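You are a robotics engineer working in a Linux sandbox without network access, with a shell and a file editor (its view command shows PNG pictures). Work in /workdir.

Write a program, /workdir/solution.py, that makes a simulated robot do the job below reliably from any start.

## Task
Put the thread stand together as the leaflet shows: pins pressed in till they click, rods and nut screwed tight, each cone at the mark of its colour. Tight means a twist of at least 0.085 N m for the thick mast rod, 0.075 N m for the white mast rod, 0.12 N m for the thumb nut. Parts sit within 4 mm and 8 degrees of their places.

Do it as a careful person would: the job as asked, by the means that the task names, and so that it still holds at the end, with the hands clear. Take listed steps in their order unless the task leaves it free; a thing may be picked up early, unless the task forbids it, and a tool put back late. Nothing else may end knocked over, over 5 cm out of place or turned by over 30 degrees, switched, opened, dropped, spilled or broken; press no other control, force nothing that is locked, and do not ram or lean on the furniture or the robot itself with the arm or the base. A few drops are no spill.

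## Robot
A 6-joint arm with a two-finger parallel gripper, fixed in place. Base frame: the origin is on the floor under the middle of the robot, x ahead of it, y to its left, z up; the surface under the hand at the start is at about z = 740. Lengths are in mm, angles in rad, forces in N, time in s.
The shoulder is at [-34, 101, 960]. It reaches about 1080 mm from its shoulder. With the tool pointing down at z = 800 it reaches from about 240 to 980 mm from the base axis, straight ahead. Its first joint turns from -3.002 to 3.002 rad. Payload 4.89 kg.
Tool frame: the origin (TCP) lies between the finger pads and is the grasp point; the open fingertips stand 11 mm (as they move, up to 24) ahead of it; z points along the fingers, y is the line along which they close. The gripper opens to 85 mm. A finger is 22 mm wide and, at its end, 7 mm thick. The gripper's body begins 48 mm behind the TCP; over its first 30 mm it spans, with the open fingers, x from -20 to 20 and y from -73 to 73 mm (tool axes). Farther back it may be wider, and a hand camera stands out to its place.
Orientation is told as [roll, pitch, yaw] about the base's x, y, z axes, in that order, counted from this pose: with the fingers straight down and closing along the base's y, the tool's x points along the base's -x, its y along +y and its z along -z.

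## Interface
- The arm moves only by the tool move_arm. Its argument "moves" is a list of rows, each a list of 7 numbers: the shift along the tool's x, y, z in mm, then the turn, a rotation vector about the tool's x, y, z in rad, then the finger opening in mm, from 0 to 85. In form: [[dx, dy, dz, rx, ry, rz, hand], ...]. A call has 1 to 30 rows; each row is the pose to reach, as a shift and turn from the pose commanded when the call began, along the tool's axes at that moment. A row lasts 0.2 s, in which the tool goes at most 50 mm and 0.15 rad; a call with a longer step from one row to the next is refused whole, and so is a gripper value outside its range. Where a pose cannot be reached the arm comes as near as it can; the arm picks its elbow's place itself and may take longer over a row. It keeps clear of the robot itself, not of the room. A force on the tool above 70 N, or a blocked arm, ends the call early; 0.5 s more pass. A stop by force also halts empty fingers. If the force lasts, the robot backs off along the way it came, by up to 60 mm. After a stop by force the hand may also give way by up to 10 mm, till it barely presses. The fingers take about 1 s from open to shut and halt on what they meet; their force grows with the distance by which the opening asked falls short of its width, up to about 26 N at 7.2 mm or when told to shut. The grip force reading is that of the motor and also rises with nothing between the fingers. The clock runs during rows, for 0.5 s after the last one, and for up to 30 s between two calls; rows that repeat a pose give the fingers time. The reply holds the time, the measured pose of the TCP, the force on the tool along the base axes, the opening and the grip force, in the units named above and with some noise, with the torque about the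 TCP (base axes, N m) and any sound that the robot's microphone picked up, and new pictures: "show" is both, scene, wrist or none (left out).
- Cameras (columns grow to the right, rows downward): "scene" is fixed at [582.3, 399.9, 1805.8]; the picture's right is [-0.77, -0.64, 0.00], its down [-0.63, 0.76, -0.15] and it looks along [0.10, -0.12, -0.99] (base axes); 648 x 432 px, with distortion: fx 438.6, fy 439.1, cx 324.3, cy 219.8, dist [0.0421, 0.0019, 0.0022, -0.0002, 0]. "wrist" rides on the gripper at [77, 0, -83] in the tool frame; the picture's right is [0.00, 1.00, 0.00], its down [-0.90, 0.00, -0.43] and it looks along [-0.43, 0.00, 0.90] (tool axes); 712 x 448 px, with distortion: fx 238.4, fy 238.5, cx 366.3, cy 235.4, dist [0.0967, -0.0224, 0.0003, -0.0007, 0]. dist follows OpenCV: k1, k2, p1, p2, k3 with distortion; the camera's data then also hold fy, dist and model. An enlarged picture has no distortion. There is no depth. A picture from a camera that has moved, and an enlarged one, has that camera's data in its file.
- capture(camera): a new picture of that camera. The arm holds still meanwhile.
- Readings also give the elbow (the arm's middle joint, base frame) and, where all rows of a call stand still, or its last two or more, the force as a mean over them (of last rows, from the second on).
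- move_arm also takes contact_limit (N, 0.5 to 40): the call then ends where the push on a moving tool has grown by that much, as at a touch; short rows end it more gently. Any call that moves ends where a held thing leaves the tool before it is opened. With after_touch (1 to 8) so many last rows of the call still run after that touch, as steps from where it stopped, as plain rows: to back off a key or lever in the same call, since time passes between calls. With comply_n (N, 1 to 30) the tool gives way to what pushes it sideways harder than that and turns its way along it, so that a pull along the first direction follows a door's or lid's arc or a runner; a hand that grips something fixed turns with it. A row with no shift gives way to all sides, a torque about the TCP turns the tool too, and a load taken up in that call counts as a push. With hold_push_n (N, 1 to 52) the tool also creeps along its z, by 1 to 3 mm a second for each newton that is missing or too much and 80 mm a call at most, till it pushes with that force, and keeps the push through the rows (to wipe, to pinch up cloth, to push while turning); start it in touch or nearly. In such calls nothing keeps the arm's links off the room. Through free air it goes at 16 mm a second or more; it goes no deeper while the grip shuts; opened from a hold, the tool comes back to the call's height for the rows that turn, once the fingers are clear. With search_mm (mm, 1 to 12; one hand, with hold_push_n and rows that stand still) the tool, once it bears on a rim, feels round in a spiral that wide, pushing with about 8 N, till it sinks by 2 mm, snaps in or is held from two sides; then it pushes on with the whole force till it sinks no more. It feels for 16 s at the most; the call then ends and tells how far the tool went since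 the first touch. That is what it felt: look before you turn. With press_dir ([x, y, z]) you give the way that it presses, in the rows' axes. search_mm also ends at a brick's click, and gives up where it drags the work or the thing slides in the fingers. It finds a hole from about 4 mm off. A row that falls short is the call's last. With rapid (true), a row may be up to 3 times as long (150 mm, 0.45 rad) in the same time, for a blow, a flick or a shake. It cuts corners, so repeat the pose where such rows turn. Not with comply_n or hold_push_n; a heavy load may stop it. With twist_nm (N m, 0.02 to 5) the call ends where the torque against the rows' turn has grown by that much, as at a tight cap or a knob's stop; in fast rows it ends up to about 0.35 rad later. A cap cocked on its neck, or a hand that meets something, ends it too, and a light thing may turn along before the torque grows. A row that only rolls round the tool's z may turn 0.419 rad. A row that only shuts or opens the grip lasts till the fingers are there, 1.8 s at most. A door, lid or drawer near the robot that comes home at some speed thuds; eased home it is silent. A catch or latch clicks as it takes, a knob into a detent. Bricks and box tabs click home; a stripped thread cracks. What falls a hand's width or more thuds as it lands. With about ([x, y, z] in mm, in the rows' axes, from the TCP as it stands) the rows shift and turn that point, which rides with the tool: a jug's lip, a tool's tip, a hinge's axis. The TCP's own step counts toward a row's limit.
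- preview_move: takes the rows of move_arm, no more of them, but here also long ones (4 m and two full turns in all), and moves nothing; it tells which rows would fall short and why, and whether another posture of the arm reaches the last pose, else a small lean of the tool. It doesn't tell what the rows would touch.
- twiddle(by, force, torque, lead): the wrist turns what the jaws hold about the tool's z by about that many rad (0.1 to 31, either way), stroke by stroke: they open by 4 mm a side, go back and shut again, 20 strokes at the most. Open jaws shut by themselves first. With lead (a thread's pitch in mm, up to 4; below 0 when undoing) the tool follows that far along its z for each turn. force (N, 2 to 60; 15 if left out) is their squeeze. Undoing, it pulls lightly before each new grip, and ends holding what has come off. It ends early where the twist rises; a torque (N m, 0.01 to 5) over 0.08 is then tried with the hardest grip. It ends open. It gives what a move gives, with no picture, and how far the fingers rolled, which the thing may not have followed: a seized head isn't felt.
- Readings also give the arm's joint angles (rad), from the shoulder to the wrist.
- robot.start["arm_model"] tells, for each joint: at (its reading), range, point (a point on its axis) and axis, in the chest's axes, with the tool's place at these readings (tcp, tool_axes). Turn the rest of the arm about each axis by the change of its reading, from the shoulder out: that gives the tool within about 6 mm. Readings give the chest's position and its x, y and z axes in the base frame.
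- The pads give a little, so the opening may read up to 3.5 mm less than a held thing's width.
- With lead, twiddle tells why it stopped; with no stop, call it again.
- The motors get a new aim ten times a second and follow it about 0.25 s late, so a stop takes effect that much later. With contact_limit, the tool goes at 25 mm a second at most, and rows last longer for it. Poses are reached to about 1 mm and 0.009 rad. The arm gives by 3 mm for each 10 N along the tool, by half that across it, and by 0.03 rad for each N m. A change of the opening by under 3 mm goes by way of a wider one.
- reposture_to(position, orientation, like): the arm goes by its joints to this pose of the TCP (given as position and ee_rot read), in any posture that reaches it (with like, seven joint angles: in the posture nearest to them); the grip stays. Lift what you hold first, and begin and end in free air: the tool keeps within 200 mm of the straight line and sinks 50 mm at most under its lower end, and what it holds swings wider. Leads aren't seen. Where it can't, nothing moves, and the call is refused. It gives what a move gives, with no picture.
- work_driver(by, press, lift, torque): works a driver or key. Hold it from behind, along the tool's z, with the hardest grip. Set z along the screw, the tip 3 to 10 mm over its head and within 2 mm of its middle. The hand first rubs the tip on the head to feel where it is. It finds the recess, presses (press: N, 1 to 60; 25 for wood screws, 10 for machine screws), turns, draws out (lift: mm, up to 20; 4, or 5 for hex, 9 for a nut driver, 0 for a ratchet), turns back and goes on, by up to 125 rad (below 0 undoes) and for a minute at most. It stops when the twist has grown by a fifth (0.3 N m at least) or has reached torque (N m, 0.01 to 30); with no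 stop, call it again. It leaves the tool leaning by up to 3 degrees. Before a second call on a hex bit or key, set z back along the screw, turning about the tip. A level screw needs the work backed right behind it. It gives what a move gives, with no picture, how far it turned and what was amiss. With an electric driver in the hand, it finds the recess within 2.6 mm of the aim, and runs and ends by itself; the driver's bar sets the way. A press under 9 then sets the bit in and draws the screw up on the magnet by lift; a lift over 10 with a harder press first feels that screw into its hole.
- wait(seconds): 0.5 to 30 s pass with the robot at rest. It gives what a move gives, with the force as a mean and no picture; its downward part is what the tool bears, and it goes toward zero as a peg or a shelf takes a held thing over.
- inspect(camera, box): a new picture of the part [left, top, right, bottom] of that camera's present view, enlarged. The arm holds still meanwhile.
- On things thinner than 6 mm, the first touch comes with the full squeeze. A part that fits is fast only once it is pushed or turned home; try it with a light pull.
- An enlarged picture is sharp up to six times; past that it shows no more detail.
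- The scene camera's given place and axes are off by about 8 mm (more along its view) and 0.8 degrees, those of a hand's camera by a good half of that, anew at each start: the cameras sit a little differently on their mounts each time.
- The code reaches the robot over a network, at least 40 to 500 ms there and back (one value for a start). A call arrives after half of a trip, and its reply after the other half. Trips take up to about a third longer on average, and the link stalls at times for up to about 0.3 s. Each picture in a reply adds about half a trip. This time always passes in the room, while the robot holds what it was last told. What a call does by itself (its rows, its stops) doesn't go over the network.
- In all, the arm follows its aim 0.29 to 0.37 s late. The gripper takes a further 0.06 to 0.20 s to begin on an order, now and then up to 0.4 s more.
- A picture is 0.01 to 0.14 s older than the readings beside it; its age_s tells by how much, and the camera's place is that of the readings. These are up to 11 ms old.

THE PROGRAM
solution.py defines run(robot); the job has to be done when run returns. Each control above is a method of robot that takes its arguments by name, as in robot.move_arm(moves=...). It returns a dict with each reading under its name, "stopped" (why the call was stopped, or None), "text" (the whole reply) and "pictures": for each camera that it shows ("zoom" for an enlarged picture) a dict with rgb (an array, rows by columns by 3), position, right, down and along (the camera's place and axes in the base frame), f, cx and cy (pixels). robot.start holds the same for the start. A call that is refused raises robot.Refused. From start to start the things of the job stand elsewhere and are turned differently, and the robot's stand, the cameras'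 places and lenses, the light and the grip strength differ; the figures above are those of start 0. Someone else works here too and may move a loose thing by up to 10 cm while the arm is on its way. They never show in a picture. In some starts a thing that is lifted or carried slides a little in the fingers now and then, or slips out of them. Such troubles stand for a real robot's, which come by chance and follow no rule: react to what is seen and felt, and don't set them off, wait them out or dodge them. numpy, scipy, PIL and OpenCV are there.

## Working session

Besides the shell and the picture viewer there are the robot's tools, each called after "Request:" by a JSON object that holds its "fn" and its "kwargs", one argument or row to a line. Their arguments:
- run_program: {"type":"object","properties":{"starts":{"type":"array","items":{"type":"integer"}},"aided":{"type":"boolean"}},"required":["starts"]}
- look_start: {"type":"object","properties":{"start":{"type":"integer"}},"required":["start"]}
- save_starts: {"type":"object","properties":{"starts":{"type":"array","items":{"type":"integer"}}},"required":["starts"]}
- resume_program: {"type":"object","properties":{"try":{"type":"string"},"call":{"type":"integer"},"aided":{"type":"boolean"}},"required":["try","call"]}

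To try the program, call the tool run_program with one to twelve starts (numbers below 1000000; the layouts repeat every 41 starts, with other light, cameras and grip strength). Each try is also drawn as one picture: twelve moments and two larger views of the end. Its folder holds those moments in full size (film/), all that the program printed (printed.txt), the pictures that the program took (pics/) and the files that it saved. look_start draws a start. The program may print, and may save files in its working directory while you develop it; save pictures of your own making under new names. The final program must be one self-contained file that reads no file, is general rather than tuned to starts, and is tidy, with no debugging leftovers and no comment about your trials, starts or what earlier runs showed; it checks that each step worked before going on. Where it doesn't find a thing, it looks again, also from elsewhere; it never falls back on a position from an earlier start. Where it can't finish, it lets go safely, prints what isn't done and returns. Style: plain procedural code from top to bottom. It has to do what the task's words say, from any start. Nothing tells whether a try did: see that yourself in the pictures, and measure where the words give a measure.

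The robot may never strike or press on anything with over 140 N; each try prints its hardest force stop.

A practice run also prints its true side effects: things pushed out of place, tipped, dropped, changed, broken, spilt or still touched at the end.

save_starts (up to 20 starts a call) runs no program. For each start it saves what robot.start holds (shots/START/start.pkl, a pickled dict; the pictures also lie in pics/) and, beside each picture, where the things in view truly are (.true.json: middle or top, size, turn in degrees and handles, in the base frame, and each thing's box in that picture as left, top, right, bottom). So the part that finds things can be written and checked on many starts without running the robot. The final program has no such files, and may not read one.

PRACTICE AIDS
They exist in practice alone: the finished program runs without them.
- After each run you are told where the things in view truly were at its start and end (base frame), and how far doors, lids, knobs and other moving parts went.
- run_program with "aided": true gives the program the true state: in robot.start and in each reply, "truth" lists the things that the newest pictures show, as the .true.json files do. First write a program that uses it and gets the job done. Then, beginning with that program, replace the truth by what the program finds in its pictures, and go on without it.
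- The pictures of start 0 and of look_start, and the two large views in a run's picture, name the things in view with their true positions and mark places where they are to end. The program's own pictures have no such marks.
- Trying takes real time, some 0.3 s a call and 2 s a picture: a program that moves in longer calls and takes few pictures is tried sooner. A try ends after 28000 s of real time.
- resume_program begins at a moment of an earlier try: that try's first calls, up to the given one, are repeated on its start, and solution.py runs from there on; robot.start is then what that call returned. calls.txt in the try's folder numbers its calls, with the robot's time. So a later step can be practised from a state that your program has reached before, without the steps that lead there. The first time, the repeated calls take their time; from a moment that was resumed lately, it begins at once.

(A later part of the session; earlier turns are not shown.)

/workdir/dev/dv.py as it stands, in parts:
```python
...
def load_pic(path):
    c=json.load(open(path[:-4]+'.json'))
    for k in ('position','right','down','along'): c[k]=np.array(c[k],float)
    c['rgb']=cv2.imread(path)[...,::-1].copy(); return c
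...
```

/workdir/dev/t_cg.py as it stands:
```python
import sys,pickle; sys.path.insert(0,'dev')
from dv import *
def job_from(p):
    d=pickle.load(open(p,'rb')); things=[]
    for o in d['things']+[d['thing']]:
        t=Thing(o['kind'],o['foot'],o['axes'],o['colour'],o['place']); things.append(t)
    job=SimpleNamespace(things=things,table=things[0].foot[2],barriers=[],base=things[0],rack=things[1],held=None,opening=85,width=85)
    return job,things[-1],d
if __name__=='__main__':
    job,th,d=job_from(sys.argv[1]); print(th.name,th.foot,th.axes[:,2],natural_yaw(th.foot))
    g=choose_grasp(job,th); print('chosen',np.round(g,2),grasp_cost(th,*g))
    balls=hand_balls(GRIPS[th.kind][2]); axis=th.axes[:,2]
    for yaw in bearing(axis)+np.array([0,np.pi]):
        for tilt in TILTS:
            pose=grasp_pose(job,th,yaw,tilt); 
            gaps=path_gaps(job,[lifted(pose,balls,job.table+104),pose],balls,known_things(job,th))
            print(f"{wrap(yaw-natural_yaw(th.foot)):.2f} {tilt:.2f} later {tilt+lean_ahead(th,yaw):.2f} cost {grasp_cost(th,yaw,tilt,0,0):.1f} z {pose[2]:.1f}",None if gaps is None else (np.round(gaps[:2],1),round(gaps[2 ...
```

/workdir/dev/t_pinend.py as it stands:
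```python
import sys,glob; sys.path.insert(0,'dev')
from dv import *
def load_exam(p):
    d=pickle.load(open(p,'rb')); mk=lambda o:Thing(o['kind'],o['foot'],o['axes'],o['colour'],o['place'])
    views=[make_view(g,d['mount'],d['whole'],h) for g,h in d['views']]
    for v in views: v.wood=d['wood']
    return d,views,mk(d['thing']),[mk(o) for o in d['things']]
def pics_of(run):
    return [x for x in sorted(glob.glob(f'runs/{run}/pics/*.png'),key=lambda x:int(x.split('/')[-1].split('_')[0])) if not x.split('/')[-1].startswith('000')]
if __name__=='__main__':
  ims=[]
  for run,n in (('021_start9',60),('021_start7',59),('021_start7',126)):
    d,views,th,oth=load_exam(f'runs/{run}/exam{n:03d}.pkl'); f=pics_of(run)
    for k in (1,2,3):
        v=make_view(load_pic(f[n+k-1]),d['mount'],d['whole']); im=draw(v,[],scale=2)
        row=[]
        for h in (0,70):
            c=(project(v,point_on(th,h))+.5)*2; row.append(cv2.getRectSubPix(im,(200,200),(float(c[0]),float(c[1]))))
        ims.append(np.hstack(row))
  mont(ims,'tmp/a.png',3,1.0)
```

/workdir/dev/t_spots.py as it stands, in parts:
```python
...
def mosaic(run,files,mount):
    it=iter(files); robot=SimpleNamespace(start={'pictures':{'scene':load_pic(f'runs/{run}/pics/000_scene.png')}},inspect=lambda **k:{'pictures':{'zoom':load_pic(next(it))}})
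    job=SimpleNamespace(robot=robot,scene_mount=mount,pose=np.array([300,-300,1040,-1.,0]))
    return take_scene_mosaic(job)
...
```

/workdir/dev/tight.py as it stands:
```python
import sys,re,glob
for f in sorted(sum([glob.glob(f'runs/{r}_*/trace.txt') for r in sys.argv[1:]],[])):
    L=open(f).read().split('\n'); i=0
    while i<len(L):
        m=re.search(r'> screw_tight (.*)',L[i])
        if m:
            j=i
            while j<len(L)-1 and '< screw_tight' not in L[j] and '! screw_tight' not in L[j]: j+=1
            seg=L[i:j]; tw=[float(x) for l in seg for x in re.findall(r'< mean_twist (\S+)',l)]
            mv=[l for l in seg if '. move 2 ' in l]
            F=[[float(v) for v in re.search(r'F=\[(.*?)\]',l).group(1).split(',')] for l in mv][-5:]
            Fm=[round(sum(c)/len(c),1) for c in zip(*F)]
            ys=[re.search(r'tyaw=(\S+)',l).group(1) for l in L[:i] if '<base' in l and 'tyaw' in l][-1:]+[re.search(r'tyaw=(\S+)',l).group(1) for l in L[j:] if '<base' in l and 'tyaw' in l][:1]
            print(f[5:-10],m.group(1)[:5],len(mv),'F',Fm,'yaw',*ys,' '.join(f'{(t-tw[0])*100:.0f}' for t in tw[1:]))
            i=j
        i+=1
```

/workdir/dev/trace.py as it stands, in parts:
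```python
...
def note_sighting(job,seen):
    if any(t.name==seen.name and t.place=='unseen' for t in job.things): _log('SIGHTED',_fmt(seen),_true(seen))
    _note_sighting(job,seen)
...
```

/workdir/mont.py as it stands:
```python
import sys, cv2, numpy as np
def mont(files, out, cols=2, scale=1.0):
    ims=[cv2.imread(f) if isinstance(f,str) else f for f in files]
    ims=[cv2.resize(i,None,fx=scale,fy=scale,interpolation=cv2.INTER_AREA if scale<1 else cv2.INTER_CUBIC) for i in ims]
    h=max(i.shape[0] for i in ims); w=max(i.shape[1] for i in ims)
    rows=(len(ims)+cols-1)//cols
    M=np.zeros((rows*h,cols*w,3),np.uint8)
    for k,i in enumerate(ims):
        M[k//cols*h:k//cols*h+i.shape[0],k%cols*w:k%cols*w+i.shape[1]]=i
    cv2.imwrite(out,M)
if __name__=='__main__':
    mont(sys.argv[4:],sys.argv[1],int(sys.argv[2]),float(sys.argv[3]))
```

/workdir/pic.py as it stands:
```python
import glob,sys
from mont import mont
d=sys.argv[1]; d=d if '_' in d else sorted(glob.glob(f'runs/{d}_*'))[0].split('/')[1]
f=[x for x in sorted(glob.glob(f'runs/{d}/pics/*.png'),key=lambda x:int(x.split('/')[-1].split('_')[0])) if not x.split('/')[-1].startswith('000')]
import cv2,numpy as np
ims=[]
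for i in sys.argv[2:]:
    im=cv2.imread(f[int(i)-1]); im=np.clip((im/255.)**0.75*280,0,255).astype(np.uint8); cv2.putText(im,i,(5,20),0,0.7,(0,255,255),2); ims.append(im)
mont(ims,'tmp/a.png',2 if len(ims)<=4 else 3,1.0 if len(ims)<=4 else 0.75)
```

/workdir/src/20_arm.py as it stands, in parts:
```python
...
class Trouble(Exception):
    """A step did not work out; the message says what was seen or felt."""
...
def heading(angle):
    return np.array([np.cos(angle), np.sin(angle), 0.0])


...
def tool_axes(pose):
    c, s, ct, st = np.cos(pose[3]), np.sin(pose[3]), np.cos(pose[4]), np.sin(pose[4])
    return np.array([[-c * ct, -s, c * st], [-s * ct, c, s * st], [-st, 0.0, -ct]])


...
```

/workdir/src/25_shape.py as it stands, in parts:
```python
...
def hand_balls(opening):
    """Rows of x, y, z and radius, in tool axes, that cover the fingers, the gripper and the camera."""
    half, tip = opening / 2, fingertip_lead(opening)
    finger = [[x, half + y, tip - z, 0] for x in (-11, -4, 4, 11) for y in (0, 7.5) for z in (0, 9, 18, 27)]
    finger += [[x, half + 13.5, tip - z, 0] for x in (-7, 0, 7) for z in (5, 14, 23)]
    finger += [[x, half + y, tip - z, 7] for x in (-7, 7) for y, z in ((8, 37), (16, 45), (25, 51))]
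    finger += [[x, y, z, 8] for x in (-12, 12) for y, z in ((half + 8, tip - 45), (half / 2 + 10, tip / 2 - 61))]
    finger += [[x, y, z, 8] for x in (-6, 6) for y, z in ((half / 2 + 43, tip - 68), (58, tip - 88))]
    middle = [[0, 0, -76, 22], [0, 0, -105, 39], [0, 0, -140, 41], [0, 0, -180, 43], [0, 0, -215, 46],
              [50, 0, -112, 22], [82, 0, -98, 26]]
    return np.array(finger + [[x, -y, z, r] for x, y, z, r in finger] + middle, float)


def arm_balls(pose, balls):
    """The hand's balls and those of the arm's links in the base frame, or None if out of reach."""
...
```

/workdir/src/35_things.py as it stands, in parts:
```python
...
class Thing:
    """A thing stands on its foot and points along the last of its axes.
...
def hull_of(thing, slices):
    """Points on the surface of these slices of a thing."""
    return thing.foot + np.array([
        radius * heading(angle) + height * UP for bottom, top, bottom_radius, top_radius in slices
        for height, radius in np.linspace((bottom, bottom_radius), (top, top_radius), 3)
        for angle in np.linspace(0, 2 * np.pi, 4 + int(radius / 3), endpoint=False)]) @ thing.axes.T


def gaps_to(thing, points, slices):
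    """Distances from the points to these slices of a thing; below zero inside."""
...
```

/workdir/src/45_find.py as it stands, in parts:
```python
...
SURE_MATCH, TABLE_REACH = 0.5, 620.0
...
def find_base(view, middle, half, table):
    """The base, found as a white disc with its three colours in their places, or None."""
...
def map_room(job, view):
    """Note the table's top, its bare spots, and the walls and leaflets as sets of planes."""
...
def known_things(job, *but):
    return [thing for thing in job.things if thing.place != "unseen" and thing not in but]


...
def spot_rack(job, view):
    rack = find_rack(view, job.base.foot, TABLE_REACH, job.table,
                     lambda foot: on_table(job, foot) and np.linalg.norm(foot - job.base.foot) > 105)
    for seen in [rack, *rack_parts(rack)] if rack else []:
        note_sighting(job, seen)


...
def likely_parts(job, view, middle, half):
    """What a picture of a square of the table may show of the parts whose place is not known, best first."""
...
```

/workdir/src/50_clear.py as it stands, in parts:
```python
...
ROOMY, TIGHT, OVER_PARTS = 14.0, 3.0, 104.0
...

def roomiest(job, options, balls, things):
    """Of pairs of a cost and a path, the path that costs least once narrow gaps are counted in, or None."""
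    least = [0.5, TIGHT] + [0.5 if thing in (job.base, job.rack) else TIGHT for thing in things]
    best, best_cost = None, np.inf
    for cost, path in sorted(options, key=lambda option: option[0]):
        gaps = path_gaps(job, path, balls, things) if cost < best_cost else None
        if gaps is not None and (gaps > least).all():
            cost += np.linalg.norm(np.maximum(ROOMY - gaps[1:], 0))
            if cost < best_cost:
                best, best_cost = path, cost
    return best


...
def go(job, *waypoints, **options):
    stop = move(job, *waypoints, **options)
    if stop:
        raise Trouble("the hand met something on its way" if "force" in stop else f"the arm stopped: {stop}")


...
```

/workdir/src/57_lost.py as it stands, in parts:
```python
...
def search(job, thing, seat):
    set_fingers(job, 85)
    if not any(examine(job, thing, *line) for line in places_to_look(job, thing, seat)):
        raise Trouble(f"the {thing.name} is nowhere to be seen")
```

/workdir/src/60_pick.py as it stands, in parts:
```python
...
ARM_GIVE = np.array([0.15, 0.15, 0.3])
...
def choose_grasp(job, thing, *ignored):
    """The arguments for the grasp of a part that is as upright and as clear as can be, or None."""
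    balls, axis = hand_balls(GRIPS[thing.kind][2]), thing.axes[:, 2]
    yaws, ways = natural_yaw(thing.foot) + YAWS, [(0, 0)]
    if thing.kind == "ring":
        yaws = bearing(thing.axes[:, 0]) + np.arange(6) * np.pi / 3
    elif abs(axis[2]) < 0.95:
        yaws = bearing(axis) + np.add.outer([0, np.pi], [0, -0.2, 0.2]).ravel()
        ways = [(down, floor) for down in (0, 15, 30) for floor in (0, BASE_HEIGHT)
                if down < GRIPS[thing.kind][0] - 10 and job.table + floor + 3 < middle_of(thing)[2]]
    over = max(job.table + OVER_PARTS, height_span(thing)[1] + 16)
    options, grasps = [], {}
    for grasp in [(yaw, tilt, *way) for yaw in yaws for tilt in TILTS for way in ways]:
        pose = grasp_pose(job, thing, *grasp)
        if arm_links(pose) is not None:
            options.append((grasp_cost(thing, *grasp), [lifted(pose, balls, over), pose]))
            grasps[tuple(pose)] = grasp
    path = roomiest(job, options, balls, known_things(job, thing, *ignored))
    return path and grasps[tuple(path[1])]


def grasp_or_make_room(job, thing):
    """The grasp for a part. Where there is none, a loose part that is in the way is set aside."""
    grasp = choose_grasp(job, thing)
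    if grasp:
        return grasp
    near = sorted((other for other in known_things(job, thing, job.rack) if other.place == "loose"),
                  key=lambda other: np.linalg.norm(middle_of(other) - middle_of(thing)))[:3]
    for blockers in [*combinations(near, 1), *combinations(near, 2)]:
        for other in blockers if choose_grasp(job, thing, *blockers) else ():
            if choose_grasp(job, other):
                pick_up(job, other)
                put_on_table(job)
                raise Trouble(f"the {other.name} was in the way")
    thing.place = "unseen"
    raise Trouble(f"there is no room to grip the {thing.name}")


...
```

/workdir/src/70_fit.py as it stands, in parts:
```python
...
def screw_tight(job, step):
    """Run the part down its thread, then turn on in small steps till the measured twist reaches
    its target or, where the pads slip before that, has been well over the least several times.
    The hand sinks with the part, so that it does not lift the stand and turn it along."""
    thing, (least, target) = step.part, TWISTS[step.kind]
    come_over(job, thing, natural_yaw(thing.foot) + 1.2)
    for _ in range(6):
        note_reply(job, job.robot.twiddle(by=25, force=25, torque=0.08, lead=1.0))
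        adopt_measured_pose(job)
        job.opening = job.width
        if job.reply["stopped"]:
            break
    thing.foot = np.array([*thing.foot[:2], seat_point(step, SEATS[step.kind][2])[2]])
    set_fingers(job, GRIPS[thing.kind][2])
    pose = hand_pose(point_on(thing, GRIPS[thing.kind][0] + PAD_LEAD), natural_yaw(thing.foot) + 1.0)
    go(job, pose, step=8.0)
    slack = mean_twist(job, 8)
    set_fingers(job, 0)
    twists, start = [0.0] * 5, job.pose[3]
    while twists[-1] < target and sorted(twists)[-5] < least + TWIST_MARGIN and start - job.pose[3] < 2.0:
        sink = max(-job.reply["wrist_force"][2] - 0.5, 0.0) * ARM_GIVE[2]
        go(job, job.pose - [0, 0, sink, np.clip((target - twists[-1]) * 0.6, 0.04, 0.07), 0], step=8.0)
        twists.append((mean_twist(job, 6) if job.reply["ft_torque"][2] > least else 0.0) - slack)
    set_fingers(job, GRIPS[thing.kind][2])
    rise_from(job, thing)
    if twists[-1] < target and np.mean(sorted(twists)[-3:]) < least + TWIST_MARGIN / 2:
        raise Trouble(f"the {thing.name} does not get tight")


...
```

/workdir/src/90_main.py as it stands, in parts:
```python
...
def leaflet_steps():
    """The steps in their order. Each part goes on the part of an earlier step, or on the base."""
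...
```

```bash
cd /workdir && python3 dev/tight.py 029 | cut -c1-170; grep -n "snap\|press_held_pin\|press_with" runs/029_start23/trace.txt | sed 's/  */ /g' | cut -c1-260
```

```text
029_start20 thick 4 F [-1.2, -0.7, 2.1] yaw 3 5 14 20
029_start20 white 4 F [-1.3, 1.9, -0.2] yaw 9 8 12 18
029_start20 nut 15 F [-3.2, 0.1, -0.1] yaw 9 7 10 10 12 11 12 14 16 15 16 16 17 18
029_start21 thick 9 F [1.9, -0.6, 2.9] yaw 1 5 9 12 16 16 17 14
029_start21 white 16 F [-0.2, 0.0, 2.7] yaw 9 6 6 11 10 13 15 11 13 11 11 8 5 2 7 12
029_start21 nut 38 F [-0.2, -0.0, -0.6] yaw 6 4 9 10 10 11 10 12 11 15 15 16 16 16 14 15 15 16 15 14 15 11 12 12 13 11 8
029_start22 thick 5 F [-2.9, 1.9, 0.3] yaw 14 16 16 15 30
029_start22 white 5 F [-2.8, 0.2, 0.4] yaw 0 4 -0 18 23
029_start22 nut 28 F [-0.5, 0.8, 3.5] yaw 7 8 8 9 9 12 11 14 13 13 14 15 15 13 11 10 7 -1 13 15 18 18 20
029_start23 thick 14 F [0.1, -0.0, 0.2] yaw 9 10 11 15 12 8 6 7 12 19 16 14 12
029_start23 white 19 F [1.2, 0.4, 1.8] yaw 8 8 10 11 8 7 12 5 17 17 17 8 11 7 2 8 12
029_start23 nut 21 F [0.8, 0.6, 0.8] yaw 5 3 10 11 11 13 12 13 13 15 17 16 16 20
029_start24 thick 10 F [-6.5, -2.5, 1.8] yaw 8 11 9 6 3 7 11 13 16 19
029_start24 white 19 F [-2.1, 0.7, -0.3] yaw 1 5 10 6 4 14 15 11 10 10 8 4 5 9 13 12 11
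029_start24 nut 14 F [-2.2, -1.6, 0.4] yaw 6 6 6 8 10 11 12 14 15 13 17 18 19
029_start25 thick 5 F [-3.1, 0.9, 0.2] yaw 12 13 14 15 16
029_start25 white 5 F [-2.9, 1.1, 1.6] yaw 3 7 7 8 19
029_start25 nut 20 F [2.7, -2.4, 0.1] yaw -1 1 4 6 10 9 10 9 10 11 14 16 10 14 15 17 17 19
029_start26 thick 5 F [2.2, -0.8, 0.2] yaw 13 12 13 15 17
029_start26 white 8 F [0.7, 0.4, 0.1] yaw 6 8 8 13 9 10 13 21
029_start26 nut 14 F [0.2, -1.2, -0.4] yaw 7 6 10 11 12 12 12 15 18 19 20
029_start28 thick 10 F [1.1, 0.3, -0.1] yaw 4 12 12 9 17 18 17 16 14
029_start28 white 28 F [-1.1, 2.2, 1.4] yaw 4 6 8 4 8 6 2 5 8 15 11 8 8 4 2 -2 5 13 15 12 10 9 8 4 2 12
029_start28 nut 23 F [0.1, 0.7, 0.7] yaw 4 6 8 8 9 11 10 15 12 14 14 14 15 17 21
029_start29 thick 6 F [-3.2, 0.3, 0.5] yaw 10 11 13 13 12 23
029_start29 white 11 F [-3.6, -0.2, 0.5] yaw 10 9 10 7 11 13 11 6 1 12 22
029_start29 nut 18 F [-0.5, -0.9, 0.2] yaw 3 7 9 10 12 11 12 13 13 14 15 16 16 19 18 18
029_start30 thick 9 F [2.3, 1.9, 2.6] yaw 7 1 6 6 17 19 19 16 15
029_start30 white 16 F [0.5, 0.0, 0.7] yaw 4 4 3 7 16 17 16 9 10 3 7 17 17
029_start30 nut 20 F [-1.1, -0.2, 0.3] yaw 3 5 8 7 9 11 10 13 12 14 16 14 17 18 17 20
029_start31 thick 7 F [-0.2, 0.2, 2.3] yaw 7 7 3 5 8 13 20
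029_start31 white 9 F [-0.7, -1.2, 2.9] yaw 10 8 7 9 12 14 15 15 16
029_start31 nut 20 F [0.3, -0.2, 2.4] yaw 5 9 10 10 12 12 12 15 16 14 16 18 16 19
309:[209] > press_held_pin pin
311:[211] . move 20 t=467.1 p=[683.3, 511.3, 808.5] F=[-0.57, 0.8, 8.43] Tz=0.03 w=8.0 ['heard: snap']
323:[220] < press_held_pin True 18s
376:[245] > press_held_pin pin
379:[248] . move 21 t=537.2 p=[654.8, 427.2, 808.8] F=[0.32, -2.93, 10.02] Tz=0.0 w=8.1 ['heard: snap']
390:[256] < press_held_pin True 23s
443:[281] > press_held_pin pin
445:[283] . move 20 t=601.1 p=[742.8, 444.0, 808.6] F=[-0.59, -2.71, 8.77] Tz=0.0 w=8.0 ['heard: snap']
457:[292] < press_held_pin True 27s
```

```bash
cd /workdir && ls runs/029_start27 runs/029_start27/film; sed -n '34,38p' runs/029_start27/calls.txt | cut -c1-300; grep "^\[36\]\|^\[44\]\|^\[52\]" runs/029_start27/trace.txt | grep move | cut -c1-300; python3 pic.py 029_start27 18 20
```

```text
runs/029_start27:
calls.txt
film
film.png
pics
printed.txt
solution.py
trace.txt

runs/029_start27/film:
00_0s.png
01_14s.png
02_37s.png
03_49s.png
04_69s.png
05_82s.png
06_99s.png
07_112s.png
08_127s.png
09_144s.png
10_172s.png
11_190s.png
34 72.1 s move_arm
35 73.3 s move_arm
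36 76.4 s move_arm
37 78.7 s move_arm
38 81.8 s move_arm
[36]     . move 13 {'contact_limit': 4} t=76.4 p=[914.1, 637.0, 814.7] F=[0.7, -0.2, 0.3] Tz=-0.02 w=68.6 stopped in row 12: the force on the tool changed by as much as was asked; the commanded pose now lies on the r 
[44]     . move 13 {'contact_limit': 4} t=91.3 p=[915.2, 636.5, 813.9] F=[-0.3, -0.4, 0.3] Tz=-0.03 w=68.6 stopped in row 12: the force on the tool changed by as much as was asked; the commanded pose now lies on the r 
[52]     . move 13 {'contact_limit': 4} t=106.4 p=[914.6, 636.2, 815.0] F=[-0.4, 0.5, -0.1] Tz=-0.02 w=68.6 stopped in row 12: the force on the tool changed by as much as was asked; the commanded pose now lies on the r 
```

View /workdir/runs/029_start27/film.png

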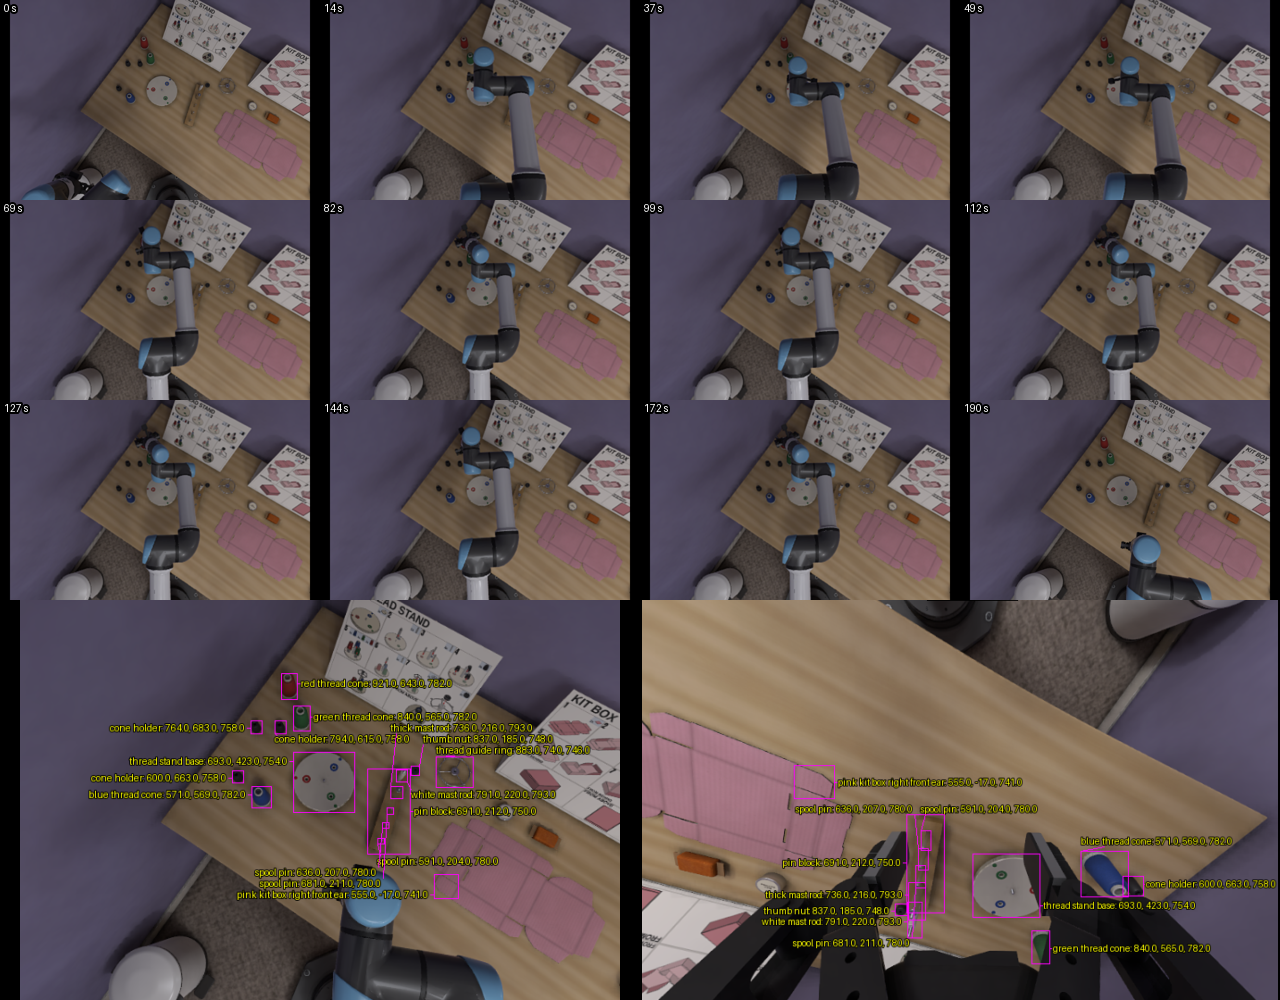

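```bash
cd /workdir && cat dev/t_far.py | head -40; cat > dev/t_27.py <<'E'
exec(open('dev/dv.py').read())
green=Thing('cone',[841.4,565.7,740.3],colour='green'); red=Thing('cone',[920.6,644,740.3],colour='red'); base=Thing('base',[693,423,740.3])
for z in (814.5,810,804):
    pose=np.array([914.5,636.8,z,-2.275,-0.9]); b=arm_balls(pose,hand_balls(68.6)); hb=hand_balls(68.6)
    for t in (green,red,base):
        g=gaps_to(t,b[:,:3],t.shape.bulk)-b[:,3]; i=np.argmin(g); print(z,t.name,round(g[i],1),hb[i] if i<len(hb) else ('arm',i-len(hb)))
    top=hull_of(green,green.shape.slices[-2:]); loc=(top-pose[:3])@tool_axes(pose); print(loc[np.argsort(-loc[:,0])[:3]])
E
python3 dev/t_27.py
```

```text
import sys; sys.path.insert(0,'dev')
from t_spots import *
from t_cg import job_from
def full_job(run,exam):
    job,th,d=job_from(f'runs/{run}/{exam}')
    f=pics_of(run); cz=load_pic(f'runs/{run}/pics/000_scene.png')['position']
    scene=[i for i,x in enumerate(f[:30]) if np.linalg.norm(np.array(json.load(open(x[:-4]+'.json'))['position'])-cz)<1]
    n=next(i for i in range(99) if i not in scene)
    first=mosaic(run,f[:n],np.zeros(6)); seen=find_base(first,job.base.foot,150,740); first.centre=first.centre+job.base.foot-seen.foot
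    map_room(job,first); return job,th,first
if __name__=='__main__':
    job,th,first=full_job('025_start13','exam090.pkl')
    print(th.foot,th.axes[:,2]); 
    for b in job.barriers: print(np.round(b,2))
    print(np.round(job.table_sides,2))
    balls=hand_balls(68)
    for tilt in (.75,.8,.85,.9,.95,1.0,1.05,1.1,1.15):
        row=[]
        for y in YAWS[13:23]:
            pose=grasp_pose(job,th,natural_yaw(th.foot)+y,tilt)
            if arm_links(pose) is None: row.append('   .    '); continue
            g=path_gaps(job,[lifted(pose,balls,job.table+104),pose],balls,known_things(job,th))
            row.append('  None  ' if g is None else f'{g[0]:.0f}/{g[1]:.0f}/{g[2:].min():.0f}'.center(8))
        print(f'{tilt:.2f}',' '.join(row))
    cv2.imwrite('tmp/a.png',first.rgb[...,::-1])
    print(choose_grasp(job,th)); 
    pose=grasp_pose(job,th,natural_yaw(th.foot)+0.17,0.9); print(pose,lifted(pose,balls,job.table+104))
    print([(o.name,round(g)) for o,g in zip(known_things(job,th),path_gaps(job,[pose],balls,known_things(job,th))[2:])])
814.5 green cone 16.4 [   0.    0. -105.   39.]
814.5 red cone 13.0 [-11.   -34.3   16.68   0.  ]
814.5 base 51.6 ('arm', np.int64(3))
[[-47.37 -10.04 -77.07]
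 [-48.47  -5.43 -68.8 ]
 [-48.99 -16.52 -69.46]]
810 green cone 11.9 [   0.    0. -105.   39.]
810 red cone 12.7 [-11.   -34.3   16.68   0.  ]
810 base 47.5 ('arm', np.int64(3))
[[-43.85 -10.04 -79.87]
 [-44.94  -5.43 -71.6 ]
 [-45.47 -16.52 -72.26]]
804 green cone 6.1 [   0.    0. -105.   39.]
804 red cone 12.1 [-11.   -34.3   16.68   0.  ]
804 base 41.9 ('arm', np.int64(3))
[[-39.15 -10.04 -83.6 ]
 [-40.24  -5.43 -75.33]
 [-40.77 -16.52 -75.99]]
```

```bash
cd /workdir && awk '/> do_step nut/{f=1} f' runs/029_start25/trace.txt | grep -v "\. wait\|> mean_twist" | sed 's/  */ /g; s/{.contact_limit.: /L/; s/stopped in row/TOUCH/' | cut -c1-150 | sed -n '18,125p'
```

```text
[535] . move 7 L4} t=1255.5 p=[789.1, 18.3, 766.6] F=[-1.1, 0.1, 0.2] Tz=-0.01 w=45.9 
[536] . move 1 t=1257.1 p=[789.1, 18.4, 766.8] F=[-0.02, 0.1, -0.07] Tz=-0.02 w=25.0 
[537] . move 6 L6} t=1259.1 p=[789.1, 18.4, 791.9] F=[-0.7, 0.6, 0.2] Tz=0.04 w=25.0 
[537] < pick_up None 22s
[537] > seat_part nut
[537] > choose_seating nut
[537] < choose_seating [[ 711.9 261.3 1013.8]/1.41/0.00 [711.9 261.3 955.8]/1.41/0.00] 0s
[537] > travel [ 711.9 261.3 1013.8]/1.41/0.00
[538] . move 24 L6} t=1264.8 p=[788.8, 18.1, 904.0] F=[-0.3, 0.2, -0.6] Tz=-0.02 w=25.0 
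[539] . move 18 t=1269.2 p=[711.4, 262.0, 1012.8] F=[0.5, 0.6, -0.3] Tz=0.0 w=25.0 
[539] > locate_stand
[540] confirm pic 98 <base done [711.8 261.4 739.5] lean0.0> q=0.59 moved=[-0. 0.1 0. ] 
[541] INHAND pic 99 nut q0 0.92 q 0.92 moved [ 1.9 -1. -0. ] lean 0.1
[541] > feel_into_place nut
[542] RIM pic 100 q=0.91 seen-model [-0.2 0.1 0. ] model 
[542] > gauge_grip [711.8 262. 936.5] 1.412
[542] > touch_down [705.8 262.9 936.5] 1.412 14
[543] . move 11 L4} t=1273.8 p=[705.1, 264.5, 967.8] F=[0.1, 0.5, 0.1] Tz=-0.02 w=25.0 
[544] . move 19 L3} t=1275.9 p=[706.2, 264.2, 964.4] F=[0.2, -0.6, -0.1] Tz=-0.01 w=25.0 TOUCH 7: the force on the tool changed by as much as was aske
[544] < touch_down -0.598 7s
[545] . move 3 t=1277.3 p=[706.2, 264.5, 968.3] F=[0.3, 0.4, 0.3] Tz=-0.02 w=25.0 
[546] . move 3 L6} t=1278.7 p=[712.7, 264.2, 976.2] F=[-0.6, 0.1, -0.4] Tz=0.01 w=25.0 
[546] < gauge_grip True 11s
[546] > touch_down [711.8 262. 936.5] 1.412 8.400
[547] . move 2 t=1280.0 p=[712.0, 263.4, 979.3] F=[0.6, -0.5, -1.1] Tz=0.0 w=25.0 
[548] . move 2 t=1281.2 p=[712.0, 263.5, 979.2] F=[0.3, 0.3, -0.6] Tz=0.01 w=25.0 
[549] . move 25 L3} t=1285.7 p=[711.6, 263.1, 962.5] F=[-2.3, -1.1, -0.3] Tz=0.0 w=25.0 TOUCH 19: the force on the tool changed by as much as was aske
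[549] < touch_down 1.897 9s
[549] > follow_chamfer 935.076
[549] > start_thread nut
[551] . move 8 t=1289.4 p=[712.1, 263.1, 962.9] F=[-1.9, 0.0, 0.5] Tz=0.02 w=25.0 
[553] . move 8 t=1293.1 p=[712.3, 261.7, 961.4] F=[-4.4, 0.5, 2.0] Tz=0.04 w=25.0 
[555] . move 2 t=1295.5 p=[712.2, 261.7, 961.5] F=[-2.8, 0.9, -2.5] Tz=0.0 w=25.0 
[556] . move 8 t=1298.0 p=[711.5, 260.9, 961.5] F=[-1.9, 3.3, -2.5] Tz=0.02 w=25.0 
[558] . move 2 t=1300.4 p=[711.5, 261.0, 961.5] F=[-0.5, 0.9, -3.3] Tz=-0.02 w=25.0 
[559] . move 8 t=1302.8 p=[710.4, 261.1, 961.1] F=[-0.9, -0.1, -2.0] Tz=0.05 w=25.0 
[559] > holds_against_pull
[561] . move 2 t=1305.3 p=[710.5, 261.1, 961.1] F=[-0.7, 0.3, -0.6] Tz=0.03 w=25.0 
[562] . move 4 t=1306.9 p=[710.4, 261.2, 961.1] F=[0.36, 0.12, -2.51] Tz=0.0 w=25.0 
[563] . move 4 t=1308.5 p=[710.5, 261.2, 961.1] F=[-0.07, 0.03, -5.15] Tz=0.0 w=25.0 
[565] . move 3 t=1311.2 p=[710.3, 261.0, 961.1] F=[0.2, 0.9, -0.7] Tz=0.02 w=25.0 
[565] < holds_against_pull True 16s
[565] < start_thread True 54s
[565] < feel_into_place True 76s
[565] > let_go seated
[566] . move 1 t=1312.6 p=[710.3, 261.0, 961.1] F=[-0.34, 0.2, 0.01] Tz=0.0 w=39.3 
[567] . move 8 L6} t=1315.0 p=[710.2, 262.4, 993.7] F=[-0.5, 0.5, -0.2] Tz=-0.01 w=39.3 
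[567] < seat_part None 95s
[567] > screw_tight nut
[567] > come_over <nut seated [712. 261.8 934.5] lean0.0> 1.390
[568] . move 1 t=1316.3 p=[710.2, 262.4, 993.7] F=[0.07, -0.09, -0.22] Tz=-0.01 w=46.1 
[568] > travel [712. 261.8 988.1]/1.39/0.00
[569] . move 17 t=1320.5 p=[710.5, 261.6, 990.1] F=[0.8, 0.2, -0.1] Tz=0.02 w=46.1 
[570] . move 17 t=1324.7 p=[711.9, 261.7, 988.5] F=[0.1, 0.0, 0.1] Tz=-0.02 w=46.1 
[571] confirm pic 101 <nut seated [711.8 261.1 934.5] lean0.0> q=0.98 moved=[-0.1 -0.7 0. ] 
[572] . move 7 L4} t=1327.2 p=[712.6, 260.7, 961.7] F=[1.1, 0.7, 0.5] Tz=0.0 w=46.1 
[573] . twid 0 {'by': 25, 'force': 25, 'torque': 0.08, 'lead': 1.0} t=1397.6 p=[710.5, 261.8, 958.5] F=[0.15, -0.23, 0.15] Tz=-0.01 w=41.1 ['fingers r
[574] . twid 0 {'by': 25, 'force': 25, 'torque': 0.08, 'lead': 1.0} t=1463.3 p=[711.0, 262.2, 956.0] F=[0.06, 0.14, 0.17] Tz=-0.02 w=41.1 ['fingers ro
[575] . twid 0 {'by': 25, 'force': 25, 'torque': 0.08, 'lead': 1.0} t=1487.3 p=[710.8, 261.8, 956.4] F=[-0.26, -0.1, -0.14] Tz=0.0 w=40.3 the twist at
[576] . move 1 t=1488.6 p=[710.8, 261.8, 956.4] F=[0.04, 0.11, 0.14] Tz=0.01 w=46.4 
[577] . move 3 t=1490.0 p=[711.2, 261.1, 955.5] F=[-0.4, -0.2, -0.1] Tz=0.02 w=46.4 
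[585] < mean_twist 0.004 7s
[586] . move 1 t=1500.8 p=[710.8, 261.4, 955.7] F=[-0.99, 0.37, 0.12] Tz=0.01 w=26.1 
[587] . move 2 t=1502.0 p=[711.0, 261.5, 955.7] F=[-6.3, 0.0, 0.2] Tz=0.08 w=25.2 
[588] . move 2 t=1503.2 p=[711.0, 261.6, 955.7] F=[-5.6, -0.9, -0.7] Tz=0.12 w=25.2 
[589] . move 2 t=1504.4 p=[711.2, 261.8, 955.6] F=[-6.5, -0.9, 2.3] Tz=0.15 w=25.2 
[595] < mean_twist -0.002 22s
[596] . move 2 t=1512.6 p=[711.2, 261.8, 955.5] F=[-5.0, -1.3, -0.5] Tz=0.15 w=25.2 
[602] < mean_twist 0.010 20s
[603] . move 2 t=1520.7 p=[711.2, 261.8, 955.4] F=[-5.5, 1.4, 0.3] Tz=0.15 w=25.2 
[609] < mean_twist 0.042 24s
[610] . move 2 t=1528.8 p=[710.9, 261.9, 955.4] F=[-1.6, 0.6, -0.7] Tz=0.2 w=25.2 
[616] < mean_twist 0.067 14s
[617] . move 2 t=1536.9 p=[711.1, 261.8, 955.3] F=[-2.7, 0.7, -0.9] Tz=0.24 w=24.7 
[623] < mean_twist 0.100 17s
[624] . move 2 t=1545.0 p=[711.0, 261.9, 955.3] F=[-2.1, 0.9, -0.6] Tz=0.27 w=24.7 
[630] < mean_twist 0.093 18s
[631] . move 2 t=1553.2 p=[711.1, 261.9, 955.3] F=[-3.0, 1.5, -0.1] Tz=0.31 w=24.7 
[637] < mean_twist 0.102 19s
[638] . move 2 t=1561.3 p=[711.7, 262.3, 955.3] F=[-2.5, 1.6, 0.0] Tz=0.19 w=24.7 
[644] < mean_twist 0.098 19s
[645] . move 2 t=1569.4 p=[712.3, 262.9, 955.5] F=[-2.5, 2.9, 0.6] Tz=0.33 w=24.7 
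[651] < mean_twist 0.108 21s
[652] . move 2 t=1577.5 p=[712.1, 262.6, 955.5] F=[-1.1, 3.5, 0.6] Tz=0.34 w=24.7 
[658] < mean_twist 0.115 18s
[659] . move 2 t=1585.7 p=[712.4, 262.6, 955.5] F=[0.1, 4.1, 0.6] Tz=0.35 w=25.6 
[665] < mean_twist 0.140 17s
[666] . move 2 t=1593.8 p=[712.4, 262.6, 955.5] F=[0.9, 3.0, 0.1] Tz=0.35 w=25.6 
[672] < mean_twist 0.165 16s
[673] . move 2 t=1601.9 p=[713.8, 261.4, 955.3] F=[3.4, 5.0, 1.1] Tz=0.21 w=25.6 
[679] < mean_twist 0.105 17s
[680] . move 2 t=1610.0 p=[713.5, 260.0, 955.5] F=[4.4, -0.4, 0.6] Tz=0.25 w=25.6 
[686] < mean_twist 0.142 17s
[687] . move 2 t=1618.2 p=[713.3, 259.9, 955.5] F=[2.9, -3.3, -0.6] Tz=0.38 w=25.6 
[693] < mean_twist 0.155 14s
[694] . move 2 t=1626.3 p=[713.2, 259.9, 955.5] F=[1.5, -1.4, 0.6] Tz=0.44 w=25.6 
[700] < mean_twist 0.175 14s
[701] . move 2 t=1634.4 p=[713.0, 260.1, 955.6] F=[3.7, -3.1, 0.4] Tz=0.43 w=25.6 
[707] < mean_twist 0.173 25s
[708] . move 2 t=1642.6 p=[713.0, 260.3, 955.6] F=[1.0, -3.7, -0.4] Tz=0.52 w=25.6 
[714] < mean_twist 0.195 24s
[715] . move 1 t=1651.1 p=[712.8, 261.6, 955.6] F=[0.0, -0.98, -0.4] Tz=-0.03 w=45.9 
[716] . move 8 L6} t=1653.5 p=[712.5, 260.5, 986.5] F=[-0.4, -0.7, 0.1] Tz=-0.04 w=45.9 
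[716] < screw_tight None 703s
[716] > check_seated nut
[716] > travel [ 711.8 261.4 1009.5]/0.19/0.00
[717] . move 2 t=1654.7 p=[713.0, 260.9, 1010.8] F=[0.6, 0.5, -0.2] Tz=-0.03 w=45.9 
[717] > locate_stand
```

```bash
cd /workdir && python3 - <<'E'
def rep(p,a,b):
    s=open(p).read(); assert a in s,(p,a); open(p,'w').write(s.replace(a,b))
rep('src/70_fit.py','''        sink = max(-job.reply["wrist_force"][2] - 0.5, 0.0) * ARM_GIVE[2]
        go(job, job.pose - [0, 0, sink, np.clip((target - twists[-1]) * 0.6, 0.04, 0.07), 0], step=8.0)
''','''        give, turn = 0.5 * ARM_GIVE * job.reply["wrist_force"], np.clip((target - twists[-1]) * 0.6, 0.04, 0.07)
        go(job, job.pose + [*give, -turn, 0], step=8.0)
''')
rep('src/70_fit.py','''    The hand sinks with the part, so that it does not lift the stand and turn it along."""''','''    The hand yields to the force on it, so that it does not lift or drag the stand."""''')
rep('src/25_shape.py','''              [50, 0, -112, 22], [82, 0, -98, 26]]
''','''              [50, 0, -112, 22], [82, 0, -98, 26]]
    middle += [[*(32 * heading(angle))[:2], -89, 11] for angle in np.arange(12) * np.pi / 6]
''')
rep('src/50_clear.py','''def roomiest(job, options, balls, things):
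    """Of pairs of a cost and a path, the path that costs least once narrow gaps are counted in, or None."""
    least = [0.5, TIGHT] + [0.5 if thing in (job.base, job.rack) else TIGHT for thing in things]
''','''def roomiest(job, options, balls, things, spare=0.0):
    """Of pairs of a cost and a path, the path that costs least once narrow gaps are counted in, or None.
    It keeps the spare room from the loose parts."""
    least = [0.5, TIGHT] + [0.5 if thing in (job.base, job.rack) else TIGHT + spare * (thing.place == "loose")
                            for thing in things]
''')
rep('src/60_pick.py','''    """The arguments for the grasp of a part that is as upright and as clear as can be, or None."""
''','''    """The arguments for the grasp of a part that is as upright and as clear as can be, or None.
    After each grasp that failed, the hand asks for more room."""
''')
rep('src/60_pick.py','''    path = roomiest(job, options, balls, known_things(job, thing, *ignored))
''','''    path = roomiest(job, options, balls, known_things(job, thing, *ignored), 7.0 * len(thing.tried_grasps))
''')
rep('src/60_pick.py','''    thing.place = "unseen"
    raise Trouble(f"there is no room to grip the {thing.name}")''','''    thing.place, thing.tried_grasps = "unseen", []
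    raise Trouble(f"there is no room to grip the {thing.name}")''')
E
python3 dev/t_27.py | grep green; cat dev/t_start.py | head -50; ls shots
```

```text
814.5 green cone 8.8 [-32.   0. -89.  11.]
810 green cone 4.4 [-32.   0. -89.  11.]
804 green cone -1.3 [-32.   0. -89.  11.]
import sys; sys.path.insert(0,'dev')
from dv import *
import os
for s in sorted(map(int,os.listdir('shots')),key=lambda s:(s%41,s)):
    if s<20 and s not in (2,6,8,15,19): continue
    st=pickle.load(open(f'shots/{s}/start.pkl','rb'))
    job=start_job(SimpleNamespace(start=st),leaflet_steps())
    print(s%41,s,np.round(job.pose[:3]),'r',round(np.hypot(*(job.tcp-SHOULDER)[:2])),'b',round(bearing(job.tcp-SHOULDER),2),np.round(st['joint angles'],2)[[0,6]],'OK' if arm_links(job.pose) else 'NONE','park b',round(bearing(job.parking[:3]-SHOULDER),2))
print('feasible radii by bearing')
for b in np.arange(-2.3,2.5,0.1):
    ok=[r for r in range(300,900,20) if arm_links(hand_pose([*(SHOULDER+r*heading(b))[:2],1040],natural_yaw(SHOULDER+r*heading(b))))]
    if len(ok)<30: print(round(b,1),ok[:1],ok[-1:],len(ok))
0
1
10
101
11
12
125
129
13
131
138
14
142
15
16
166
17
170
172
18
19
2
211
252
3
4
43
47
49
5
56
6
60
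7
8
84
88
9
90
97
```

Request:
{"fn": "save_starts", "kwargs": {
  "starts": [20,21,22,23,24,25,26,27,28,29,30,31]
}}

```text
shots/20: start.pkl, pics/000_scene.true.json, pics/000_wrist.true.json
shots/21: start.pkl, pics/000_scene.true.json, pics/000_wrist.true.json
shots/22: start.pkl, pics/000_scene.true.json, pics/000_wrist.true.json
shots/23: start.pkl, pics/000_scene.true.json, pics/000_wrist.true.json
shots/24: start.pkl, pics/000_scene.true.json, pics/000_wrist.true.json
shots/25: start.pkl, pics/000_scene.true.json, pics/000_wrist.true.json
shots/26: start.pkl, pics/000_scene.true.json, pics/000_wrist.true.json
shots/27: start.pkl, pics/000_scene.true.json, pics/000_wrist.true.json
shots/28: start.pkl, pics/000_scene.true.json, pics/000_wrist.true.json
shots/29: start.pkl, pics/000_scene.true.json, pics/000_wrist.true.json
shots/30: start.pkl, pics/000_scene.true.json, pics/000_wrist.true.json
shots/31: start.pkl, pics/000_scene.true.json, pics/000_wrist.true.json
```

```bash
cd /workdir && head -22 dev/t_spots.py; ls runs | sed 's/_start/ /' | awk '{a[$1]=a[$1]" "$2} END{for(k in a) print k a[k]}' | sort | tail -12
```

```text
import sys,glob,re; sys.path.insert(0,'dev')
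from t_pinend import *
def mosaic(run,files,mount):
    it=iter(files); robot=SimpleNamespace(start={'pictures':{'scene':load_pic(f'runs/{run}/pics/000_scene.png')}},inspect=lambda **k:{'pictures':{'zoom':load_pic(next(it))}})
    job=SimpleNamespace(robot=robot,scene_mount=mount,pose=np.array([300,-300,1040,-1.,0]))
    return take_scene_mosaic(job)
def cases():
  for run in sorted(x[5:] for x in glob.glob('runs/021_*')):
    f=pics_of(run); cz=load_pic(f'runs/{run}/pics/000_scene.png')['position']
    scene=[i for i,x in enumerate(f) if np.linalg.norm(np.array(json.load(open(x[:-4]+'.json'))['position'])-cz)<1]
    n=next(i for i in range(99) if i not in scene)
    drops=[(int(m.group(1)),m.group(2)) for m in re.finditer(r'\[(\d+)\] +DROP the (.*) slipped',open(f'runs/{run}/trace.txt').read())]
    first=None
    for s in sorted(glob.glob(f'runs/{run}/spots*.png')):
        k=int(s[-7:-4]); ex=sorted(x for x in glob.glob(f'runs/{run}/exam*.pkl') if int(x[-7:-4])>k)[0]
        d,_,th,others=load_exam(ex)
        if first is None:
            first=mosaic(run,f[:n],np.zeros(6)); seen=find_base(first,others[0].foot,100,740); err=others[0].foot-seen.foot
            mount=np.r_[err@first.axes,0,0,0]; first.centre=first.centre+err
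        view=mosaic(run,f[k-n:k],mount)
        # the true place: the last accepted exam before the next spots picture
        nxt=[int(x[-7:-4]) for x in glob.glob(f'runs/{run}/spots*.png') if int(x[-7:-4])>k]+[9999]
017 1
018 1 2 3 4
019 2 4 5 6
020 7 8 9
021 10 7 8 9
022 11 12 13 7 8 9
023 7
024 0 13 14 15 16 17 18 19
025 13 42 43 44 45 46 47 48 49 50 51 53
027 47 48
028 13 42 43 47 48 52 55 56 57 58 59 60
029 20 21 22 23 24 25 26 27 28 29 30 31
```

```bash
cd /workdir && mkdir -p tmp/lay && cat > dev/mklay.py <<'E'
"""cache each run's first view of the room: things, barriers, bare spots"""
import sys,re; sys.path.insert(0,'dev')
from t_spots import *
done={os.path.basename(x)[:-4] for x in glob.glob('tmp/lay/*.pkl')}
for run in sorted(sum([glob.glob(f'runs/{r}_*') for r in sys.argv[1:]],[])):
    run=run[5:]; s=run.split('start')[1]
    if s in done: continue
    done.add(s)
    tr=open(f'runs/{run}/trace.txt').read()
    f=pics_of(run); cz=load_pic(f'runs/{run}/pics/000_scene.png')['position']
    scene=[i for i,x in enumerate(f[:30]) if np.linalg.norm(np.array(json.load(open(x[:-4]+'.json'))['position'])-cz)<1]
    n=next(i for i in range(99) if i not in scene)
    first=mosaic(run,f[:n],np.zeros(6))
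    m=re.search(r'<base done \[(.*?)\]',tr); foot=np.array(m.group(1).split(),float) if m else np.array([693,423,740.])
    seen=find_base(first,foot,150,740)
    if np.linalg.norm((foot-seen.foot)[:2])>35: print(run,'base moved'); continue
    first.centre=first.centre+foot-seen.foot
    job=SimpleNamespace(table=foot[2],barriers=[])
    job.things=[Thing(k,foot,colour=c,place='unseen') for k,c in [('base',None),('rack',None),*((s.kind,s.colour) for s in leaflet_steps())]]
    job.base,job.rack=job.things[:2]; job.base.axes,job.base.place=seen.axes,'done'
    map_room(job,first); spot_rack(job,first); first.arm_pose=np.array([300,-600,1040,-1.,0])
    for t in likely_parts(job,first,job.base.foot,TABLE_REACH): note_sighting(job,t)
    print(run,[t.name for t in job.things if t.place=='unseen'],len(job.barriers),flush=True)
    pickle.dump(dict(table=job.table,barriers=job.barriers,table_sides=job.table_sides,bare_spots=job.bare_spots,things=[(t.kind,t.foot,t.axes,t.colour,t.place) for t in job.things]),open(f'tmp/lay/{s}.pkl','wb'))
E
(timeout 570 python3 dev/mklay.py 029 024 > tmp/ml1.txt 2>&1 &) ; timeout 570 python3 dev/mklay.py 028 025 > tmp/ml2.txt 2>&1; sleep 20; cat tmp/ml1.txt tmp/ml2.txt | tr '\n' ';'
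```

```text
024_start0 [] 2;024_start13 [] 2;024_start14 [] 2;024_start15 [] 3;024_start16 [] 3;024_start17 [] 2;024_start18 [] 2;024_start19 [] 3;029_start20 [] 3;029_start21 [] 2;029_start22 [] 3;025_start13 [] 2;025_start42 [] 3;025_start43 [] 3;025_start44 [] 2;025_start45 [] 3;025_start46 [] 3;Traceback (most recent call last):;  File "/workdir/dev/mklay.py", line 13, in <module>;    first=mosaic(run,f[:n],np.zeros(6));  File "/workdir/dev/t_spots.py", line 6, in mosaic;    return take_scene_mosaic(job);  File "/workdir/src/30_camera.py", line 131, in take_scene_mosaic;    part = job.robot.inspect(camera="scene", box=box)["pictures"]["zoom"];           ~~~~~~~~~~~~~~~~~^^^^^^^^^^^^^^^^^^^^^^^^^;  File "/workdir/dev/t_spots.py", line 4, in <lambda>;    it=iter(files); robot=SimpleNamespace(start={'pictures':{'scene':load_pic(f'runs/{run}/pics/000_scene.png')}},inspect=lambda **k:{'pictures':{'zoom':load_pic(next(it))}});                                                                                                                                                                  ~~~~^^^^;StopIteration;
```

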